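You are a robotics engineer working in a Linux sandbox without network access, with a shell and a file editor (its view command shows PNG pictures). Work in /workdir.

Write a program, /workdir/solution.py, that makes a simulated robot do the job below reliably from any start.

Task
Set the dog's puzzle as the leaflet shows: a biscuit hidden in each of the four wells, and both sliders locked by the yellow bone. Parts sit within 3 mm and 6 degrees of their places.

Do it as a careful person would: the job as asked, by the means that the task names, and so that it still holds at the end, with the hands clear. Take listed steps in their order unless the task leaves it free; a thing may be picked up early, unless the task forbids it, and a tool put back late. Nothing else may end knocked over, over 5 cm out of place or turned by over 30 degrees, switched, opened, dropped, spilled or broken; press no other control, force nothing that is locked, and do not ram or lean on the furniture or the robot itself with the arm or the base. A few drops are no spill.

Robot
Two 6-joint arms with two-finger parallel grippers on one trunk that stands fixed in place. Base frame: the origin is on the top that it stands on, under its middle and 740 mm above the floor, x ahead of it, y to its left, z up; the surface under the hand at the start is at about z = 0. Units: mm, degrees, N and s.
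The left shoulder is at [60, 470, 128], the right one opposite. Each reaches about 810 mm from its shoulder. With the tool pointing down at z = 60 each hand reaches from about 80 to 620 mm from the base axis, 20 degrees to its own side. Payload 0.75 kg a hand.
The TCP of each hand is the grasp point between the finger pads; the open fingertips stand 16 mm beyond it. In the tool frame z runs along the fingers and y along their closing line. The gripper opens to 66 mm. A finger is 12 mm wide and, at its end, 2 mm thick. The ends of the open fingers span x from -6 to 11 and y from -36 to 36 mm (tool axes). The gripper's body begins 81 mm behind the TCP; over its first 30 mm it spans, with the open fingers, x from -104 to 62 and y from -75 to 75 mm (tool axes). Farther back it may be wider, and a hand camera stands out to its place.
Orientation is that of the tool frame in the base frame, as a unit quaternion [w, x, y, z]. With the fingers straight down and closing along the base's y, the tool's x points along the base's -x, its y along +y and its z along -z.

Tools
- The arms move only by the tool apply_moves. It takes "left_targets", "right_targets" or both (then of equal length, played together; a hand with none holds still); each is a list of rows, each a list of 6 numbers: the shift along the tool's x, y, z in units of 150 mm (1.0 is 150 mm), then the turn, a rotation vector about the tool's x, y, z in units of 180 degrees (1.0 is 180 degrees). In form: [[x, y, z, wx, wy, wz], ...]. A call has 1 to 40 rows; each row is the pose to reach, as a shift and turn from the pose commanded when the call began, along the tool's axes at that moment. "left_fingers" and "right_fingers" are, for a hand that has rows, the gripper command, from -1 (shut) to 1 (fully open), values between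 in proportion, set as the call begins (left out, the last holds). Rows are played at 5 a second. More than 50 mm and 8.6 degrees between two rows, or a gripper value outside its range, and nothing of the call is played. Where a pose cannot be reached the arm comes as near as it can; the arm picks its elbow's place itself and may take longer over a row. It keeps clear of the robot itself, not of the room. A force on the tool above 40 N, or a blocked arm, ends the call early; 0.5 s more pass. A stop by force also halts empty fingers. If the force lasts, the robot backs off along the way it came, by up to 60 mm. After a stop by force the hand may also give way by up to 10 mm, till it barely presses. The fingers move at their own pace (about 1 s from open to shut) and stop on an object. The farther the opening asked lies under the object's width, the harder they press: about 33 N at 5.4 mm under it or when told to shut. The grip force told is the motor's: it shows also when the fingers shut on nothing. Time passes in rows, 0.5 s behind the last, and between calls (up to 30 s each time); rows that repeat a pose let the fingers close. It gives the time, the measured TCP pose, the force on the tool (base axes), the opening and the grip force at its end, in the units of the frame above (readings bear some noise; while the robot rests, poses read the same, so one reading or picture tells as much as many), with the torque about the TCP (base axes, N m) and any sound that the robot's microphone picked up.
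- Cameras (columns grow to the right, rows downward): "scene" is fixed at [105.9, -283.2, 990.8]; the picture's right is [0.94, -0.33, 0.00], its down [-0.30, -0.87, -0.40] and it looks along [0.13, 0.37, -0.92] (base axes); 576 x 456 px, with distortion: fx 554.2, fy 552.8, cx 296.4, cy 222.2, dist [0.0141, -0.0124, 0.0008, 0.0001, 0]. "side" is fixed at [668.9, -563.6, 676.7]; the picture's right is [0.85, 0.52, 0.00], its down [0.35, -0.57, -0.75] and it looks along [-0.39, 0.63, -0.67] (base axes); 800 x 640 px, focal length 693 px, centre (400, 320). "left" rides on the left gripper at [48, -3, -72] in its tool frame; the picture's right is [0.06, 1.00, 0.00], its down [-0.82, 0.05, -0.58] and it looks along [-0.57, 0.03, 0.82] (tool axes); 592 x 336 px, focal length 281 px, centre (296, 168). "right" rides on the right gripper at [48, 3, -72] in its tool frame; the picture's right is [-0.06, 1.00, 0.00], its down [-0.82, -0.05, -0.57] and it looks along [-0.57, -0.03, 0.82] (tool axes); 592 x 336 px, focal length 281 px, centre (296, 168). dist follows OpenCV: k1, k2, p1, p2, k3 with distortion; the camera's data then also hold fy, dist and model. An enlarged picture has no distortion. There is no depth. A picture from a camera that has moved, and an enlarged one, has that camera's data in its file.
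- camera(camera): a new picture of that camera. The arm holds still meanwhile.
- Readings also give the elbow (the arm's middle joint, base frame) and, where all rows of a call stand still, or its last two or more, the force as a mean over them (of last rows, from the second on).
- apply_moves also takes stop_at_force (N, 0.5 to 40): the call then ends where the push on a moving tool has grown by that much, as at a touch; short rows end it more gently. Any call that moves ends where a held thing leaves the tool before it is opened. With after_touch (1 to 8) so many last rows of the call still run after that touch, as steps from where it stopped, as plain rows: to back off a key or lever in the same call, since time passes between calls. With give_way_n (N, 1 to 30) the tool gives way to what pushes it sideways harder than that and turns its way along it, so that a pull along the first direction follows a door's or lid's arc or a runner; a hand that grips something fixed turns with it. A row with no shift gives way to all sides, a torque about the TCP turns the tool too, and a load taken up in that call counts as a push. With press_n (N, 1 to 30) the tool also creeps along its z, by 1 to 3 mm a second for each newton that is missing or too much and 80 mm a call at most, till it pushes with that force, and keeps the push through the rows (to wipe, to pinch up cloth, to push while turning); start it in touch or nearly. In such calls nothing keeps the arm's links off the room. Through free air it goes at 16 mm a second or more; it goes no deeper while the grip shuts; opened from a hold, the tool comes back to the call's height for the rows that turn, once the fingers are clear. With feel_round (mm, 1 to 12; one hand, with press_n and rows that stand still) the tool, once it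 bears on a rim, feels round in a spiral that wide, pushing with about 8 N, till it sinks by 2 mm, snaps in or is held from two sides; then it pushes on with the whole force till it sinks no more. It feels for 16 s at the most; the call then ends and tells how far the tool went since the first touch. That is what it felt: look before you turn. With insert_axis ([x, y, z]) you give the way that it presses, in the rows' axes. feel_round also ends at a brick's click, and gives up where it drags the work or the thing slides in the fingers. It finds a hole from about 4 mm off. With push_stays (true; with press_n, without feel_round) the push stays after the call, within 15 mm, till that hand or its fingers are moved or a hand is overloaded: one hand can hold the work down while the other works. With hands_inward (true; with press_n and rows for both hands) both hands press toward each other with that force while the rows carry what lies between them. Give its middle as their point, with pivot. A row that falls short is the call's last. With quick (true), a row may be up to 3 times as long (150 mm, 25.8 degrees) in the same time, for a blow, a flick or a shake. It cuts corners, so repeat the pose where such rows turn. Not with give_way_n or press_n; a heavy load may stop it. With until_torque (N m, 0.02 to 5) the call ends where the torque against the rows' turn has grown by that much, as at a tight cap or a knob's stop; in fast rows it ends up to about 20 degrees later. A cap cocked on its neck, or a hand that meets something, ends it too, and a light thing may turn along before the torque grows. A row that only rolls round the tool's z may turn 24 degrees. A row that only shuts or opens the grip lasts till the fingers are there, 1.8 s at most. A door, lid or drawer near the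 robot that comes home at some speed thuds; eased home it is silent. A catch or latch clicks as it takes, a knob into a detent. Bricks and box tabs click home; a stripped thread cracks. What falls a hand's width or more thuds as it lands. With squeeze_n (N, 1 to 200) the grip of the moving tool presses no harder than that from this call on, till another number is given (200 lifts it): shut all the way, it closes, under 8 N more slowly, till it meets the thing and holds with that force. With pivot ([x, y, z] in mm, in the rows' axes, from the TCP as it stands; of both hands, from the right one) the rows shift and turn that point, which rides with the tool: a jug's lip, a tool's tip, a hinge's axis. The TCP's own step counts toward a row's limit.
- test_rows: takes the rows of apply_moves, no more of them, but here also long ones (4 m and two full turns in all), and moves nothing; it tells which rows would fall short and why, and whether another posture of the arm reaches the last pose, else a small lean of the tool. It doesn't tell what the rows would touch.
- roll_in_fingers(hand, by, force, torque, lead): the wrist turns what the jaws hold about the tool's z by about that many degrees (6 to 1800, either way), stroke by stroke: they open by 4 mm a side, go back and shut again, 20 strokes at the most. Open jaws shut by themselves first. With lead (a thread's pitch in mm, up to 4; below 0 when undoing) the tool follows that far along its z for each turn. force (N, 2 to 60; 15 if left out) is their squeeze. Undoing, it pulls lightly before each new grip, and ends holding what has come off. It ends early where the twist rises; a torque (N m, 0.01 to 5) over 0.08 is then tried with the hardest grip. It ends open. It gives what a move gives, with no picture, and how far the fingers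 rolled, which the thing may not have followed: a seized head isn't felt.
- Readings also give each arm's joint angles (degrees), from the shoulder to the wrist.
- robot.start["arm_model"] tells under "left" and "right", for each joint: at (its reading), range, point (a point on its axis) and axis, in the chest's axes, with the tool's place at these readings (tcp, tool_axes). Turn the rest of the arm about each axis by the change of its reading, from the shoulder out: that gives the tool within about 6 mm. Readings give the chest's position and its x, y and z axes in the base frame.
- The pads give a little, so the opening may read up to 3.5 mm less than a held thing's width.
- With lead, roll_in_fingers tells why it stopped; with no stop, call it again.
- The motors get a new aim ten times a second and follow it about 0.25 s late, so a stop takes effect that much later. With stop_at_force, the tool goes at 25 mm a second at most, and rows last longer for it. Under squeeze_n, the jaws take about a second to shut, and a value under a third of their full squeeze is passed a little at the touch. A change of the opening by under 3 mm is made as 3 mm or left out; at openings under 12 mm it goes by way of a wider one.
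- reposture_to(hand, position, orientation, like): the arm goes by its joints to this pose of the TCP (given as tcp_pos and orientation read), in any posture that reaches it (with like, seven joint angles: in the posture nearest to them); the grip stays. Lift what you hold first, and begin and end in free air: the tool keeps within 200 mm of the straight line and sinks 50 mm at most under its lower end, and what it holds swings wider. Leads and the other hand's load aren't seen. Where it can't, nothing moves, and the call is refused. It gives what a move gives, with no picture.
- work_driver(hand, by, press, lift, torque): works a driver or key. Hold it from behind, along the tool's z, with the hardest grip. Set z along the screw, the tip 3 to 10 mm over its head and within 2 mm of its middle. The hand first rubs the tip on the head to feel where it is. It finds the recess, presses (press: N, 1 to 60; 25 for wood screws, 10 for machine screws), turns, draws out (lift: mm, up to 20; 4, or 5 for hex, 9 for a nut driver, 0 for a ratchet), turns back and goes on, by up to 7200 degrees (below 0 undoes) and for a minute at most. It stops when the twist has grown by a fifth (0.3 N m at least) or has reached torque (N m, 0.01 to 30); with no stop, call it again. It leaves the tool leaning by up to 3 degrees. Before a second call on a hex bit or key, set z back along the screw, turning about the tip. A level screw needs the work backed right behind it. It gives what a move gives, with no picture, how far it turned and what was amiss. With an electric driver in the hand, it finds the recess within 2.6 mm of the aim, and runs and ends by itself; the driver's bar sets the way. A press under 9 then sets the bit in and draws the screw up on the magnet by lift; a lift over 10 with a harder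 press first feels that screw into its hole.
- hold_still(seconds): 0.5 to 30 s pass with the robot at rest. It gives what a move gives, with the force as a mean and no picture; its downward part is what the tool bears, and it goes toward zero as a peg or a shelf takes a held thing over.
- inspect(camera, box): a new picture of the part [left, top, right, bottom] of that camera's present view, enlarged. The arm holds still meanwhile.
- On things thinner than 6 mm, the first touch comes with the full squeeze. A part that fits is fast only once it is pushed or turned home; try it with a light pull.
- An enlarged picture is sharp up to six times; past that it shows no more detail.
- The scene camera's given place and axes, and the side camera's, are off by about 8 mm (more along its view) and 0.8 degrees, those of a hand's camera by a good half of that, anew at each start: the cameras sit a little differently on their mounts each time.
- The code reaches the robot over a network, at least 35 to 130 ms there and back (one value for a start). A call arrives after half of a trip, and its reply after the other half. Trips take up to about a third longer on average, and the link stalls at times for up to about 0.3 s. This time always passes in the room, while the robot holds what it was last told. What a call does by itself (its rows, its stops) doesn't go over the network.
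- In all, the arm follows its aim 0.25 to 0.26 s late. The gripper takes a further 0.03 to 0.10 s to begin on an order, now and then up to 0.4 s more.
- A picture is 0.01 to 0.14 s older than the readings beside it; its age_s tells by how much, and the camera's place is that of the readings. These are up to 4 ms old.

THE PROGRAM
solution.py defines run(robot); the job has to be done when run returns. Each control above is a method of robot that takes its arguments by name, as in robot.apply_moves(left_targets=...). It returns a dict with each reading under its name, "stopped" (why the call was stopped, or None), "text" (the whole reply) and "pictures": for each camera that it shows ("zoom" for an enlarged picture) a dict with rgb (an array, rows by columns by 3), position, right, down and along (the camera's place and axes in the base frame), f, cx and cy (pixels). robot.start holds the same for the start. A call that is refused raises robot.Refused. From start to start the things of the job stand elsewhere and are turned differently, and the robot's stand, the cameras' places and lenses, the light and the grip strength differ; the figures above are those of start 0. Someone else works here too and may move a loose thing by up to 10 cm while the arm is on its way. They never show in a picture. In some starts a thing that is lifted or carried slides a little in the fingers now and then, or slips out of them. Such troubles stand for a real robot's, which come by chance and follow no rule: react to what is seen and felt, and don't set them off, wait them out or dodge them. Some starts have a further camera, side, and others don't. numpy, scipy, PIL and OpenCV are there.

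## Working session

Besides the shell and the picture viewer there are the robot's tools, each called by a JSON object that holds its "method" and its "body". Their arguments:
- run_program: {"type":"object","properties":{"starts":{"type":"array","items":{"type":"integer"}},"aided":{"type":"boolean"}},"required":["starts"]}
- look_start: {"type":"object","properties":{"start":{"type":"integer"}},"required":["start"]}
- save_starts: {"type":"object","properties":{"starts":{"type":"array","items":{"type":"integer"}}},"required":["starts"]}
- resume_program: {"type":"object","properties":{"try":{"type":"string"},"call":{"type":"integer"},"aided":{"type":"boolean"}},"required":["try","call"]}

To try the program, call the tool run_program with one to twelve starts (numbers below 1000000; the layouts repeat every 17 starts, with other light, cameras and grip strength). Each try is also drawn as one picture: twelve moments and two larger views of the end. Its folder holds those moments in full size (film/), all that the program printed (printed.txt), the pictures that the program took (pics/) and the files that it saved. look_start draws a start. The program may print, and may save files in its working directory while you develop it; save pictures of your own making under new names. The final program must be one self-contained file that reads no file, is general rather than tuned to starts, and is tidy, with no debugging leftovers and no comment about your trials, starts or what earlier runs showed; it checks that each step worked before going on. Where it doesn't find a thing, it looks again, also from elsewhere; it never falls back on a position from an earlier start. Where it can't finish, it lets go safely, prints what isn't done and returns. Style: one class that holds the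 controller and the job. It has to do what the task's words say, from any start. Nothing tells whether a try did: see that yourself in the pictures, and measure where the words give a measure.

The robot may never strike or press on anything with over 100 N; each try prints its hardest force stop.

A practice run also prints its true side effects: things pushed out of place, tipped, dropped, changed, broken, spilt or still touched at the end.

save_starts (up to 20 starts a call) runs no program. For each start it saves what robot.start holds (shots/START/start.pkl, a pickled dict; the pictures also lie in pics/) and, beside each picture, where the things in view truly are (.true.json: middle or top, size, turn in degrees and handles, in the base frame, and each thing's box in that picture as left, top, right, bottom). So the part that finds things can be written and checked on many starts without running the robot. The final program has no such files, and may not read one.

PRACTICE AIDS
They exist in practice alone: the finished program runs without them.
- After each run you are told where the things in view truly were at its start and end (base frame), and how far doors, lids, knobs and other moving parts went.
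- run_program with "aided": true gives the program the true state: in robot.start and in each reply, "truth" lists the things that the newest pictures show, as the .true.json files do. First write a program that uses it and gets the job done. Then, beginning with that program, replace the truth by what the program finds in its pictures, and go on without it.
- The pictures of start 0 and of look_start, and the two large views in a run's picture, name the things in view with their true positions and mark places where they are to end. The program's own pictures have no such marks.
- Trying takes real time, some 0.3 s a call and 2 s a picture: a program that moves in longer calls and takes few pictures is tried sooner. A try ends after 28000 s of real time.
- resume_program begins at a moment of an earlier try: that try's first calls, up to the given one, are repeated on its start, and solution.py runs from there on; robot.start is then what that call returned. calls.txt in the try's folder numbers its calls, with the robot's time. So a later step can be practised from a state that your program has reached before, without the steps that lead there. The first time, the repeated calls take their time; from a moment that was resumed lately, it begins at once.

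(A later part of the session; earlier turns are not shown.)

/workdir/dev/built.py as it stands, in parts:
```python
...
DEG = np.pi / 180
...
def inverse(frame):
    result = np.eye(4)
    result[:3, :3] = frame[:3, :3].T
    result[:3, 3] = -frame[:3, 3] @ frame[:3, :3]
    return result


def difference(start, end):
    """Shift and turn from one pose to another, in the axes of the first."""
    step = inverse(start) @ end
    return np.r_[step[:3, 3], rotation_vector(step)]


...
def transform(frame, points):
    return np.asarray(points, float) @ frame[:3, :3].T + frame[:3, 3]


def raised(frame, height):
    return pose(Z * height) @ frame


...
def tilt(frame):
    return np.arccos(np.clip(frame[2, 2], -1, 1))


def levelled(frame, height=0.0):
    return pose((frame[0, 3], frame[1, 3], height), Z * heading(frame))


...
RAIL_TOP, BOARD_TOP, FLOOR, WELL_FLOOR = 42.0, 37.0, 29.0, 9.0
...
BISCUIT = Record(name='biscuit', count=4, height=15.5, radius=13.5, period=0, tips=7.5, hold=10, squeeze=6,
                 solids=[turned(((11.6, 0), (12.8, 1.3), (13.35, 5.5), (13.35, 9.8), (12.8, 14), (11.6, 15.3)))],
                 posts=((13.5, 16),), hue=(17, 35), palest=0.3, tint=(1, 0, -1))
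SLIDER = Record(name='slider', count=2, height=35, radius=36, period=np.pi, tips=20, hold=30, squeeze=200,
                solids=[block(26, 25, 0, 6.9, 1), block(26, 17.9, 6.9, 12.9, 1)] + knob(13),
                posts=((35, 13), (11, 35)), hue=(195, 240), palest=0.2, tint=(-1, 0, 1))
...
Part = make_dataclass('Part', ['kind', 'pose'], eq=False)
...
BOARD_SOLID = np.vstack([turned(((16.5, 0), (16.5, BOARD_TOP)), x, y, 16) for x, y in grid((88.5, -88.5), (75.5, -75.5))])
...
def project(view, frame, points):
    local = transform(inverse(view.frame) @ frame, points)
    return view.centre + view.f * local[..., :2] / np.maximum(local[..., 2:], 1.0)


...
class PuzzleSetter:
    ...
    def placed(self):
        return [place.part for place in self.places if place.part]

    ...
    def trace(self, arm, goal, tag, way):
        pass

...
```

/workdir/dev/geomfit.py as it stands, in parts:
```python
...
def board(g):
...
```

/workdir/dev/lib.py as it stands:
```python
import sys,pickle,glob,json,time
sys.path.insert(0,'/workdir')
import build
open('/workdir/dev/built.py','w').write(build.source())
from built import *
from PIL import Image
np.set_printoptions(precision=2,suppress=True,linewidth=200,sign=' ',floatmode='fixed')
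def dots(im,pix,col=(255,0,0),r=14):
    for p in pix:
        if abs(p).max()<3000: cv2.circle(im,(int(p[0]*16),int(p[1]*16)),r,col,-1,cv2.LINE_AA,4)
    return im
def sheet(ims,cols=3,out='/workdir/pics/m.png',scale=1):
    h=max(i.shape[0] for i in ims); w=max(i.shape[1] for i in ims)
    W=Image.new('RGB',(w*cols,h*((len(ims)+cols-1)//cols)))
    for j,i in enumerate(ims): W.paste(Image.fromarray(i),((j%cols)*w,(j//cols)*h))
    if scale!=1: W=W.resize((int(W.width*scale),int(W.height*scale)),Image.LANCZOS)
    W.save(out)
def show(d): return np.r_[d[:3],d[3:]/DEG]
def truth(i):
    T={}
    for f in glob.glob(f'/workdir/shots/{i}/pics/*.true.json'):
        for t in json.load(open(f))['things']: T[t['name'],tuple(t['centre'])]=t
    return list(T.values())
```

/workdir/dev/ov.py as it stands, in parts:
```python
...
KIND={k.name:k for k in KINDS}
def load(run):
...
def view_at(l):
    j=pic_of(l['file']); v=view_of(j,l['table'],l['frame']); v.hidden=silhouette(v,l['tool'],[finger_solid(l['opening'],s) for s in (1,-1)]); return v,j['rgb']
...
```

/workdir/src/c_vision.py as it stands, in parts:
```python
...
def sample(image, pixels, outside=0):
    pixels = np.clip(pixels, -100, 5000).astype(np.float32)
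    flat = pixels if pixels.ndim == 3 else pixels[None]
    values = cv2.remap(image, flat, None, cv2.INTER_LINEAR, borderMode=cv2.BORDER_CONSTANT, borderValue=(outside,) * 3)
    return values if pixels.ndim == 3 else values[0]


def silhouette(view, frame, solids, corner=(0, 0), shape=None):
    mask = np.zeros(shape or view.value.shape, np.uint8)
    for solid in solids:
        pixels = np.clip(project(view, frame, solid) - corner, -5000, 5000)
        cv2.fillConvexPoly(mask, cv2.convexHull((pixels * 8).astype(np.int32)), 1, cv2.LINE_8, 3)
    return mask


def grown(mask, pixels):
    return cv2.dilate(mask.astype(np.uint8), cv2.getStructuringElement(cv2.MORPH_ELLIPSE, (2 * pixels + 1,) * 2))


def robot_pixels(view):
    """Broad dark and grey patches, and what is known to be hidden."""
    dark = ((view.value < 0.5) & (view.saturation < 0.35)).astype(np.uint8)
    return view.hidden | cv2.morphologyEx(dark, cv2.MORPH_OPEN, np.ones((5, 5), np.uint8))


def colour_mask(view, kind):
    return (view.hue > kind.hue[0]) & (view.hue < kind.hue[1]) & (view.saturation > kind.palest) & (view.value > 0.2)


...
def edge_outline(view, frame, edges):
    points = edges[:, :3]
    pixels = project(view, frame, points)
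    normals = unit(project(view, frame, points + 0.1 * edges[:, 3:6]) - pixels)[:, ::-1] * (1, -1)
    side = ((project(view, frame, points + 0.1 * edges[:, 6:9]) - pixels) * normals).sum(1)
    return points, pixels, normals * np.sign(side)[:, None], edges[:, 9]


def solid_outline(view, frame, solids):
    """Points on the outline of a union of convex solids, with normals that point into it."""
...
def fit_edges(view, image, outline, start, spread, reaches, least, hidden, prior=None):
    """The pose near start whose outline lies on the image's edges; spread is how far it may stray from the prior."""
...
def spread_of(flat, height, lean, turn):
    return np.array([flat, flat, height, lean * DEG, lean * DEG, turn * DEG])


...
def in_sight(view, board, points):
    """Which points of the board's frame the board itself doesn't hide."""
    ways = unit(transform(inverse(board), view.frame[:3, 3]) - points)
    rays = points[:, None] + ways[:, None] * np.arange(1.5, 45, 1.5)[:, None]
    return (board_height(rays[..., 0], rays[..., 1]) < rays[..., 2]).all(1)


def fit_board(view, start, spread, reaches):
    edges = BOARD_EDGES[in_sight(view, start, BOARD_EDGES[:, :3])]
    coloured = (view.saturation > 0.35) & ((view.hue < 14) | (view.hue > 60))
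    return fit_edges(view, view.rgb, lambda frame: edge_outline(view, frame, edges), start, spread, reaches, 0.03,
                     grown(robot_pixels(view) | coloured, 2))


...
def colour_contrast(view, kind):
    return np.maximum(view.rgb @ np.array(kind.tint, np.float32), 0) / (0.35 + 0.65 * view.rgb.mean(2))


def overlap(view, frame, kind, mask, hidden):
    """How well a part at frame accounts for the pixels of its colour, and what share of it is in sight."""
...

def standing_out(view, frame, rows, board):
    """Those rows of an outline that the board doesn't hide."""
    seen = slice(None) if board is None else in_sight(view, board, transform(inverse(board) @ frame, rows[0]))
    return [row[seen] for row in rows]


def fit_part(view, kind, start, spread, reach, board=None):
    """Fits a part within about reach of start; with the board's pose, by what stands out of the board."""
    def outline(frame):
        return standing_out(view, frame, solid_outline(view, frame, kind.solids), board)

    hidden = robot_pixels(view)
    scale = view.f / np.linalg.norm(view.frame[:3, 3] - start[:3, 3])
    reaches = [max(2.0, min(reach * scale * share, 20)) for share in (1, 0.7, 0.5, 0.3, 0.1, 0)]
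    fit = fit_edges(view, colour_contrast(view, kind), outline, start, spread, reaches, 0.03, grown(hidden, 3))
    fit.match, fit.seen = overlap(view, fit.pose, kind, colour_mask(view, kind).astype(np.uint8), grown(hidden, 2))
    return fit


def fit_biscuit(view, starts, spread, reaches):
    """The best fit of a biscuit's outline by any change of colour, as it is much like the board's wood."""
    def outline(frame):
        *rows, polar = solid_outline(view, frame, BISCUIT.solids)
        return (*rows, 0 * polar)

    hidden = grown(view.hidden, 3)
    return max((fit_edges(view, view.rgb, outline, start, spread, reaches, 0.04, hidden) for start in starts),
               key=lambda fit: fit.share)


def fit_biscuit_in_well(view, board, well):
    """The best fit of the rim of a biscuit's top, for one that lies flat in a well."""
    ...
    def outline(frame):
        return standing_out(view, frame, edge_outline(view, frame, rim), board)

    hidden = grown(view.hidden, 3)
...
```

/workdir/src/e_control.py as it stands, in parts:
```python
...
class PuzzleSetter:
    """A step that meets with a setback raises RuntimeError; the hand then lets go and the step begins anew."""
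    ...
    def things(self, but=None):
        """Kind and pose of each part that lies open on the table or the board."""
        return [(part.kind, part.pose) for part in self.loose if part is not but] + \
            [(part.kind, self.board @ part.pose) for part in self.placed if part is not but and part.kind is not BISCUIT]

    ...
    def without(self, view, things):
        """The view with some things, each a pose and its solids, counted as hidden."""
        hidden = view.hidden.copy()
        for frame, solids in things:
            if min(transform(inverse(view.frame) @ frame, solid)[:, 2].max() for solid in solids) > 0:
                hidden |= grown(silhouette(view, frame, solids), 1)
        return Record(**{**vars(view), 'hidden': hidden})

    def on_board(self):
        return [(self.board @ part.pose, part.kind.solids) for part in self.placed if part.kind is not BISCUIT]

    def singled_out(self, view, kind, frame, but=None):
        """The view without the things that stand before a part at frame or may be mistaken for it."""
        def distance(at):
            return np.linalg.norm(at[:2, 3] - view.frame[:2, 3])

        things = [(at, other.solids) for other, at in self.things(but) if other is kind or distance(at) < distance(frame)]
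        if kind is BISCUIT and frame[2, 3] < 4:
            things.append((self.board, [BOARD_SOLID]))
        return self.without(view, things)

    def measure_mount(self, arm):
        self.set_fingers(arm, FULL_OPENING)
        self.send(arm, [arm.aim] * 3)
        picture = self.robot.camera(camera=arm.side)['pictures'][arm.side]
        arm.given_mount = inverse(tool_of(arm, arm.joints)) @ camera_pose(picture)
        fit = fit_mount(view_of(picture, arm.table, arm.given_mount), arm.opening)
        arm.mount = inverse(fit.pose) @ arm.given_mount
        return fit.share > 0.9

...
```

View /workdir/pics/m.png

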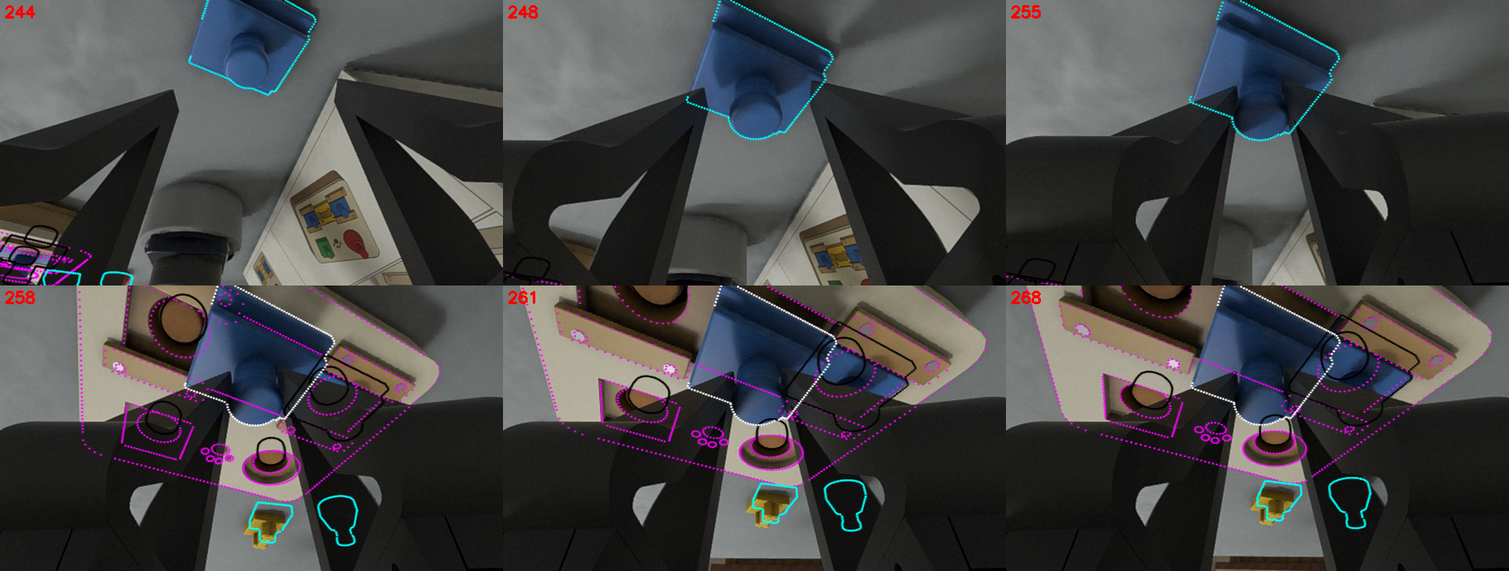

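```bash
cd /workdir && python3 - <<'EOF'
p='src/c_vision.py'; s=open(p).read()
old=s[s.index('def standing_out('):s.index('def fit_biscuit(')]
new='''def fit_part(view, kind, start, spread, reach, board=None):
    """Fits a part within about reach of start; with the board's pose, by what stands out of the board.

    afloat counts the points of the outline that show although the board should hide them.
    """
    def outline(frame):
        rows = points, pixels, normals, _ = solid_outline(view, frame, kind.solids)
        if board is None:
            return rows
        seen = in_sight(view, board, transform(inverse(board) @ frame, points)) | (sample(mask, pixels + normals) > 0)
        return [row[seen] for row in rows]

    hidden, mask = robot_pixels(view), colour_mask(view, kind).astype(np.uint8)
    scale = view.f / np.linalg.norm(view.frame[:3, 3] - start[:3, 3])
    reaches = [max(2.0, min(reach * scale * share, 20)) for share in (1, 0.7, 0.5, 0.3, 0.1, 0)]
    fit = fit_edges(view, colour_contrast(view, kind), outline, start, spread, reaches, 0.03, grown(hidden, 3))
    fit.match, fit.seen = overlap(view, fit.pose, kind, mask, grown(hidden, 2))
    if board is not None:
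        points, pixels, normals, _ = outline(fit.pose)
        deep = ~in_sight(view, board, transform(raised(inverse(board) @ fit.pose, 3), points))
        fit.afloat = (deep & (sample(mask & (hidden == 0), pixels + 0.5 * normals) > 0)).sum()
    return fit


'''
s=s.replace(old,new)
s=s.replace("""        return standing_out(view, frame, edge_outline(view, frame, rim), board)
""","""        return edge_outline(view, frame, rim[in_sight(view, board, transform(inverse(board) @ frame, rim[:, :3]))])
""")
open(p,'w').write(s)
p='src/e_control.py'; s=open(p).read()
old=s[s.index('    def singled_out('):s.index('    def measure_mount(')]
new='''    def singled_out(self, view, kind, frame, but=None):
        """The view without the things that stand before a part at frame or may be mistaken for it."""
        own, hidden = grown(silhouette(view, frame, kind.solids), 1), view.hidden.copy()
        for other, at in self.things(but):
            before = np.linalg.norm(at[:3, 3] - view.frame[:3, 3]) < np.linalg.norm(frame[:3, 3] - view.frame[:3, 3])
            if (before or other is kind) and np.linalg.norm(at[:2, 3] - frame[:2, 3]) < 120:
                shown = grown(silhouette(view, at, other.solids), 3) & colour_mask(view, other)
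                hidden |= shown & (own == 0) if other is kind else shown
        view = Record(**{**vars(view), 'hidden': hidden})
        return self.without(view, [(self.board, [BOARD_SOLID])]) if kind is BISCUIT and frame[2, 3] < 4 else view

'''
s=s.replace(old,new); open(p,'w').write(s)
EOF
cat > dev/t_seat.py <<'EOF'
from ov import *
import re
def stub(l,skip=None):
    s=PuzzleSetter.__new__(PuzzleSetter); s.board=l['board']; s.loose=[Part(KIND[n],p) for n,p in l['loose']]
    s.places=[Record(part=Part(KIND[n],p),kind=KIND[n]) for n,p in l['placed']]; return s
R={'s':[],'i':[]}
for run in sorted(sum((glob.glob(f'/workdir/runs/{a}') for a in sys.argv[1:]),[])):
    run=run.split('/')[-1]; L,m=load(run); lines=open(f'/workdir/runs/{run}/trace.txt').read().splitlines()
    for line in lines:
        if 'seen at' not in line and ('INSPECT' not in line or 'biscuit' in line): continue
        c=int(line.split()[0]); l=L[c]; v,im=view_at(l); s=stub(l)
        load_=[(l['tool']@l['held'][1],KIND[l['held'][0]].solids)] if l['held'] else []
        b=fit_board(s.without(v,load_+s.on_board()),levelled(l['board']),spread_of(8,1,.3,4),(14,9,6,4,2,2))
        if b.share>.7 and b.count>50: s.board=b.pose
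        if l['held']:
            kind=KIND[l['held'][0]]; fr=l['tool']@l['held'][1]; t=1 if kind.period else .01
            f=fit_part(s.singled_out(v,kind,fr),kind,fr,spread_of(3,3,4,4*t),3,s.board); at=inverse(s.board)@f.pose
            row=(f.share,f.count,f.afloat,at[2,3]-FLOOR,tilt(at)/DEG); R['s'].append(row)
            if f.share<.7 or f.afloat>4 or abs(row[3])>2.2 or row[4]>3: print('seen',run,c,kind.name,np.array(row))
        else:
            name=line.split('INSPECT ')[1].split(' share')[0]; kind=KIND[name]; part=[p for p in s.placed if p.kind is kind][-1]; fr=s.board@part.pose
            spread = spread_of(0.7, 0.3, 0.3, 1 if kind.period else 0.1) + 4 * np.eye(6)[0] * (kind is SLIDER)
            f=fit_part(s.singled_out(v,kind,fr,part),kind,fr,spread,4 if kind is SLIDER else 2.5,s.board); d=show(difference(fr,f.pose))
            row=(f.share,f.count,f.afloat,d[1],d[2],np.hypot(d[3],d[4])); R['i'].append(row)
            if f.share<.65 or f.afloat>4 or abs(d[2])>1 or abs(d[1])>2 or 'tilt 0' not in line: print('insp',run,c,kind.name,np.array(row),line.split('true')[1])
for k in R: print(k,len(R[k])); print(np.percentile(R[k],[0,5,50,95,100],axis=0))
EOF
python3 dev/t_seat.py '013_*' '014_*'
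```

```text
seen 013_start1 225 slider [  0.99  97.00   0.00   0.57   3.82]
insp 013_start1 243 slider [ 0.95 92.00 19.00 -0.01 -0.35  0.03]  [-0.9 0.9 0.5] tilt 0 yaw 0
seen 013_start1 273 slider [  0.91 107.00   0.00  -2.23   2.01]
seen 013_start1 323 bone [  0.64  83.00   0.00   2.09   3.60]
seen 013_start2 189 slider [ 0.87 81.00  0.00 -3.85  2.14]
insp 013_start2 194 slider [ 0.53 81.00  0.00  0.80 -0.26  0.14]  [2.9 -1.2 0.5] tilt 0 yaw 0
insp 013_start2 258 slider [ 0.86 74.00  5.00 -0.96 -0.06  0.20]  [0.4 -1.1 0.5] tilt 0 yaw 0
seen 013_start2 287 bone [  0.87 105.00   0.00  -0.54   5.25]
insp 013_start4 255 slider [ 0.96 95.00 19.00  0.07 -0.17  0.09]  [0.5 1.0 0.5] tilt 0 yaw 1
seen 013_start4 383 square cover [  0.92  71.00   0.00   1.63   3.57]
insp 013_start5 213 slider [ 0.62 69.00  0.00  0.31 -0.45  0.09]  [-2.8 0.5 0.5] tilt 0 yaw 0
insp 013_start5 224 slider [ 0.97 93.00 18.00 -0.30 -0.21  0.20]  [1.0 -1.3 0.5] tilt 0 yaw 0
seen 013_start5 334 round cover [ 0.72 64.00  0.00 -0.07  3.97]
seen 013_start5 366 square cover [ 0.88 97.00  3.00 -2.30  0.11]
insp 013_start5 371 square cover [ 0.60 64.00  0.00 -1.05 -0.09  0.04]  [0.5 -1.1 0.0] tilt 0 yaw 0
seen 013_start6 288 bone [ 0.79 97.00  0.00 -3.24  0.73]
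insp 013_start6 293 bone [   0.65  100.00    0.00    0.91    0.39    0.08]  [-1.5 -1.1 0.0] tilt 0 yaw 0
seen 014_start1 215 slider [  0.99  95.00   0.00   0.45   3.23]
insp 014_start1 232 slider [ 0.94 91.00 18.00 -0.24 -0.31  0.03]  [-0.1 -0.3 0.5] tilt 0 yaw 0
seen 014_start1 256 slider [ 0.72 75.00  4.00 -2.39  2.43]
seen 014_start10 201 slider [  0.89  92.00   0.00   0.41   3.34]
seen 014_start10 301 bone [   0.90  108.00    0.00    0.67    3.65]
seen 014_start10 338 round cover [  0.96  82.00   0.00   1.96   4.50]
insp 014_start12 237 slider [ 0.38 20.00  0.00  0.42 -0.06  0.03]  [6.0 1.2 0.5] tilt 0 yaw 0
seen 014_start12 317 round cover [  0.99  82.00   0.00   1.73   3.25]
seen 014_start12 348 square cover [  0.99  73.00   0.00   1.38   3.57]
insp 014_start13 327 bone [   0.65  100.00    0.00    0.89    0.35    0.12]  [0.5 -0.1 -0.0] tilt 0 yaw 1
seen 014_start13 356 round cover [  0.96  77.00   0.00   3.36   0.57]
seen 014_start13 391 square cover [  0.96  64.00   0.00   1.82   6.70]
seen 014_start13 402 square cover [  0.99  72.00   0.00   0.88   4.05]
seen 014_start14 264 slider [  0.93  92.00   0.00   6.64   6.24]
seen 014_start14 274 slider [  0.76  80.00   0.00   2.84   6.59]
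seen 014_start14 288 slider [  0.85  92.00   0.00   3.21   2.37]
insp 014_start14 305 slider [ 0.62 29.00  2.00 -0.12 -0.05  0.03]  [0.3 -0.9 0.5] tilt 0 yaw 0
insp 014_start14 307 slider [ 0.55 23.00  1.00 -0.27 -0.05  0.04]  [0.3 -0.9 0.5] tilt 0 yaw 0
insp 014_start14 309 slider [ 0.59 39.00  0.00 -0.33 -0.17  0.17]  [0.3 -0.9 0.5] tilt 0 yaw 0
seen 014_start15 273 slider [  0.95  89.00   0.00   3.33   1.57]
insp 014_start15 279 slider [ 0.84 77.00 44.00 -2.68 -0.12  0.06]  [0.7 -5.2 4.5] tilt 11 yaw 1
insp 014_start15 294 slider [ 0.06  7.00 44.00 -0.00 -0.00  0.00]  [-51.3 -9.6 5.5] tilt 11 yaw -19
insp 014_start15 296 slider [ 0.00  0.00  0.00  0.00  0.00  0.00]  [-51.3 -9.6 5.5] tilt 11 yaw -19
insp 014_start15 298 slider [ 0.00  0.00  0.00  0.00  0.00  0.00]  [-51.3 -9.6 5.5] tilt 11 yaw -19
insp 014_start15 300 slider [ 0.00  0.00  0.00  0.00  0.00  0.00]  [-51.3 -9.6 5.5] tilt 11 yaw -19
seen 014_start16 237 slider [  0.91  82.00   0.00   1.85   4.51]
seen 014_start16 316 round cover [   0.82  103.00    0.00    2.23    2.64]
seen 014_start16 366 square cover [  0.82  86.00   0.00   1.11   5.35]
insp 014_start2 201 slider [ 0.51 80.00  0.00  0.74 -0.27  0.11]  [2.0 -0.3 0.5] tilt 0 yaw 0
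insp 014_start2 265 slider [ 0.93 84.00  5.00 -0.41 -0.26  0.23]  [1.0 1.1 0.5] tilt 0 yaw 0
seen 014_start2 292 bone [  0.89 107.00   0.00  -0.46   5.07]
insp 014_start7 226 slider [ 0.96 93.00 19.00  0.20 -0.40  0.10]  [-0.5 0.0 0.5] tilt 0 yaw 0
seen 014_start7 254 slider [ 0.84 67.00  0.00 -0.32  3.62]
insp 014_start7 270 slider [ 0.93 89.00 19.00 -0.23 -0.37  0.34]  [0.5 -0.0 0.5] tilt 0 yaw 0
seen 014_start7 336 round cover [   0.89  110.00    0.00    2.22    2.07]
seen 014_start8 184 slider [  0.61  58.00   0.00   2.26   0.74]
insp 014_start8 253 slider [ 0.94 88.00 20.00 -0.65 -0.13  0.26]  [0.3 -1.3 0.5] tilt 0 yaw 0
seen 014_start8 352 square cover [  0.97  63.00   0.00   1.52   4.20]
insp 014_start9 188 slider [ 0.96 65.00  7.00 -0.53 -0.39  0.03]  [-0.6 0.4 0.5] tilt 0 yaw 0
seen 014_start9 361 square cover [  0.88 105.00   0.00  -2.41   2.22]
insp 014_start9 366 square cover [ 0.46 72.00  0.00  0.81 -0.12  0.04]  [1.0 -0.1 0.0] tilt 0 yaw 0
s 85
[[  0.61  36.00   0.00  -3.85   0.11]
 [  0.76  49.20   0.00  -2.28   0.48]
 [  0.95  82.00   0.00   0.45   2.00]
 [  0.99 113.00   0.00   2.73   5.21]
 [  1.00 116.00   4.00   6.64   6.70]]
i 127
[[  0.00   0.00   0.00  -2.68  -0.76   0.00]
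 [  0.52  29.30   0.00  -0.88  -0.58   0.00]
 [  0.92  85.00   0.00   0.00  -0.13   0.11]
 [  1.00 158.00  18.70   0.89   0.34   0.27]
 [  1.00 160.00  44.00   1.34   0.51   0.39]]
```

```bash
cd /workdir && cat > dev/crop.py <<'EOF'
from ov import *
from t_stub import stub
ims=[]
for a in sys.argv[1:]:
    if 'start' in a: L,m=load(a); continue
    l=L[int(a)]; v,im=view_at(l); s=stub(l)
    b=fit_board(s.without(v,s.on_board()),levelled(l['board']),spread_of(8,1,.3,4),(14,9,6,4,2,2)); s.board=b.pose
    part=s.placed[-1]; kind=part.kind; fr=s.board@part.pose
    spread = spread_of(0.7, 0.3, 0.3, 1 if kind.period else 0.1) + 4 * np.eye(6)[0] * (kind is SLIDER)
    v2=s.singled_out(v,kind,fr,part); f=fit_part(v2,kind,fr,spread,4 if kind is SLIDER else 2.5,s.board)
    o=solid_outline(v,f.pose,kind.solids); ok=in_sight(v,s.board,transform(inverse(s.board)@f.pose,o[0]))
    ctr=project(v,f.pose,Z*10).astype(int)
    for src in (im,np.dstack([np.clip(colour_contrast(v,kind)*300,0,255).astype(np.uint8)]*3)):
        big=cv2.resize(src,None,fx=2,fy=2,interpolation=cv2.INTER_CUBIC); dots(big,o[1][ok]*2+.5,(255,0,0),14); big=cv2.copyMakeBorder(big,200,200,200,200,0); r=150
        ims.append(big[ctr[1]*2+200-r:ctr[1]*2+200+r,ctr[0]*2+200-r:ctr[0]*2+200+r].copy())
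sheet(ims[::2]+ims[1::2],len(ims)//2)
EOF
cat > dev/t_stub.py <<'EOF'
from ov import *
def stub(l,skip=None):
    s=PuzzleSetter.__new__(PuzzleSetter); s.board=l['board']; s.loose=[Part(KIND[n],p) for n,p in l['loose']]
    s.places=[Record(part=Part(KIND[n],p),kind=KIND[n]) for n,p in l['placed']]; return s
EOF
python3 dev/crop.py 013_start2 194 014_start12 237 014_start9 366 014_start14 305 013_start6 293
```

```text
(no output)
```

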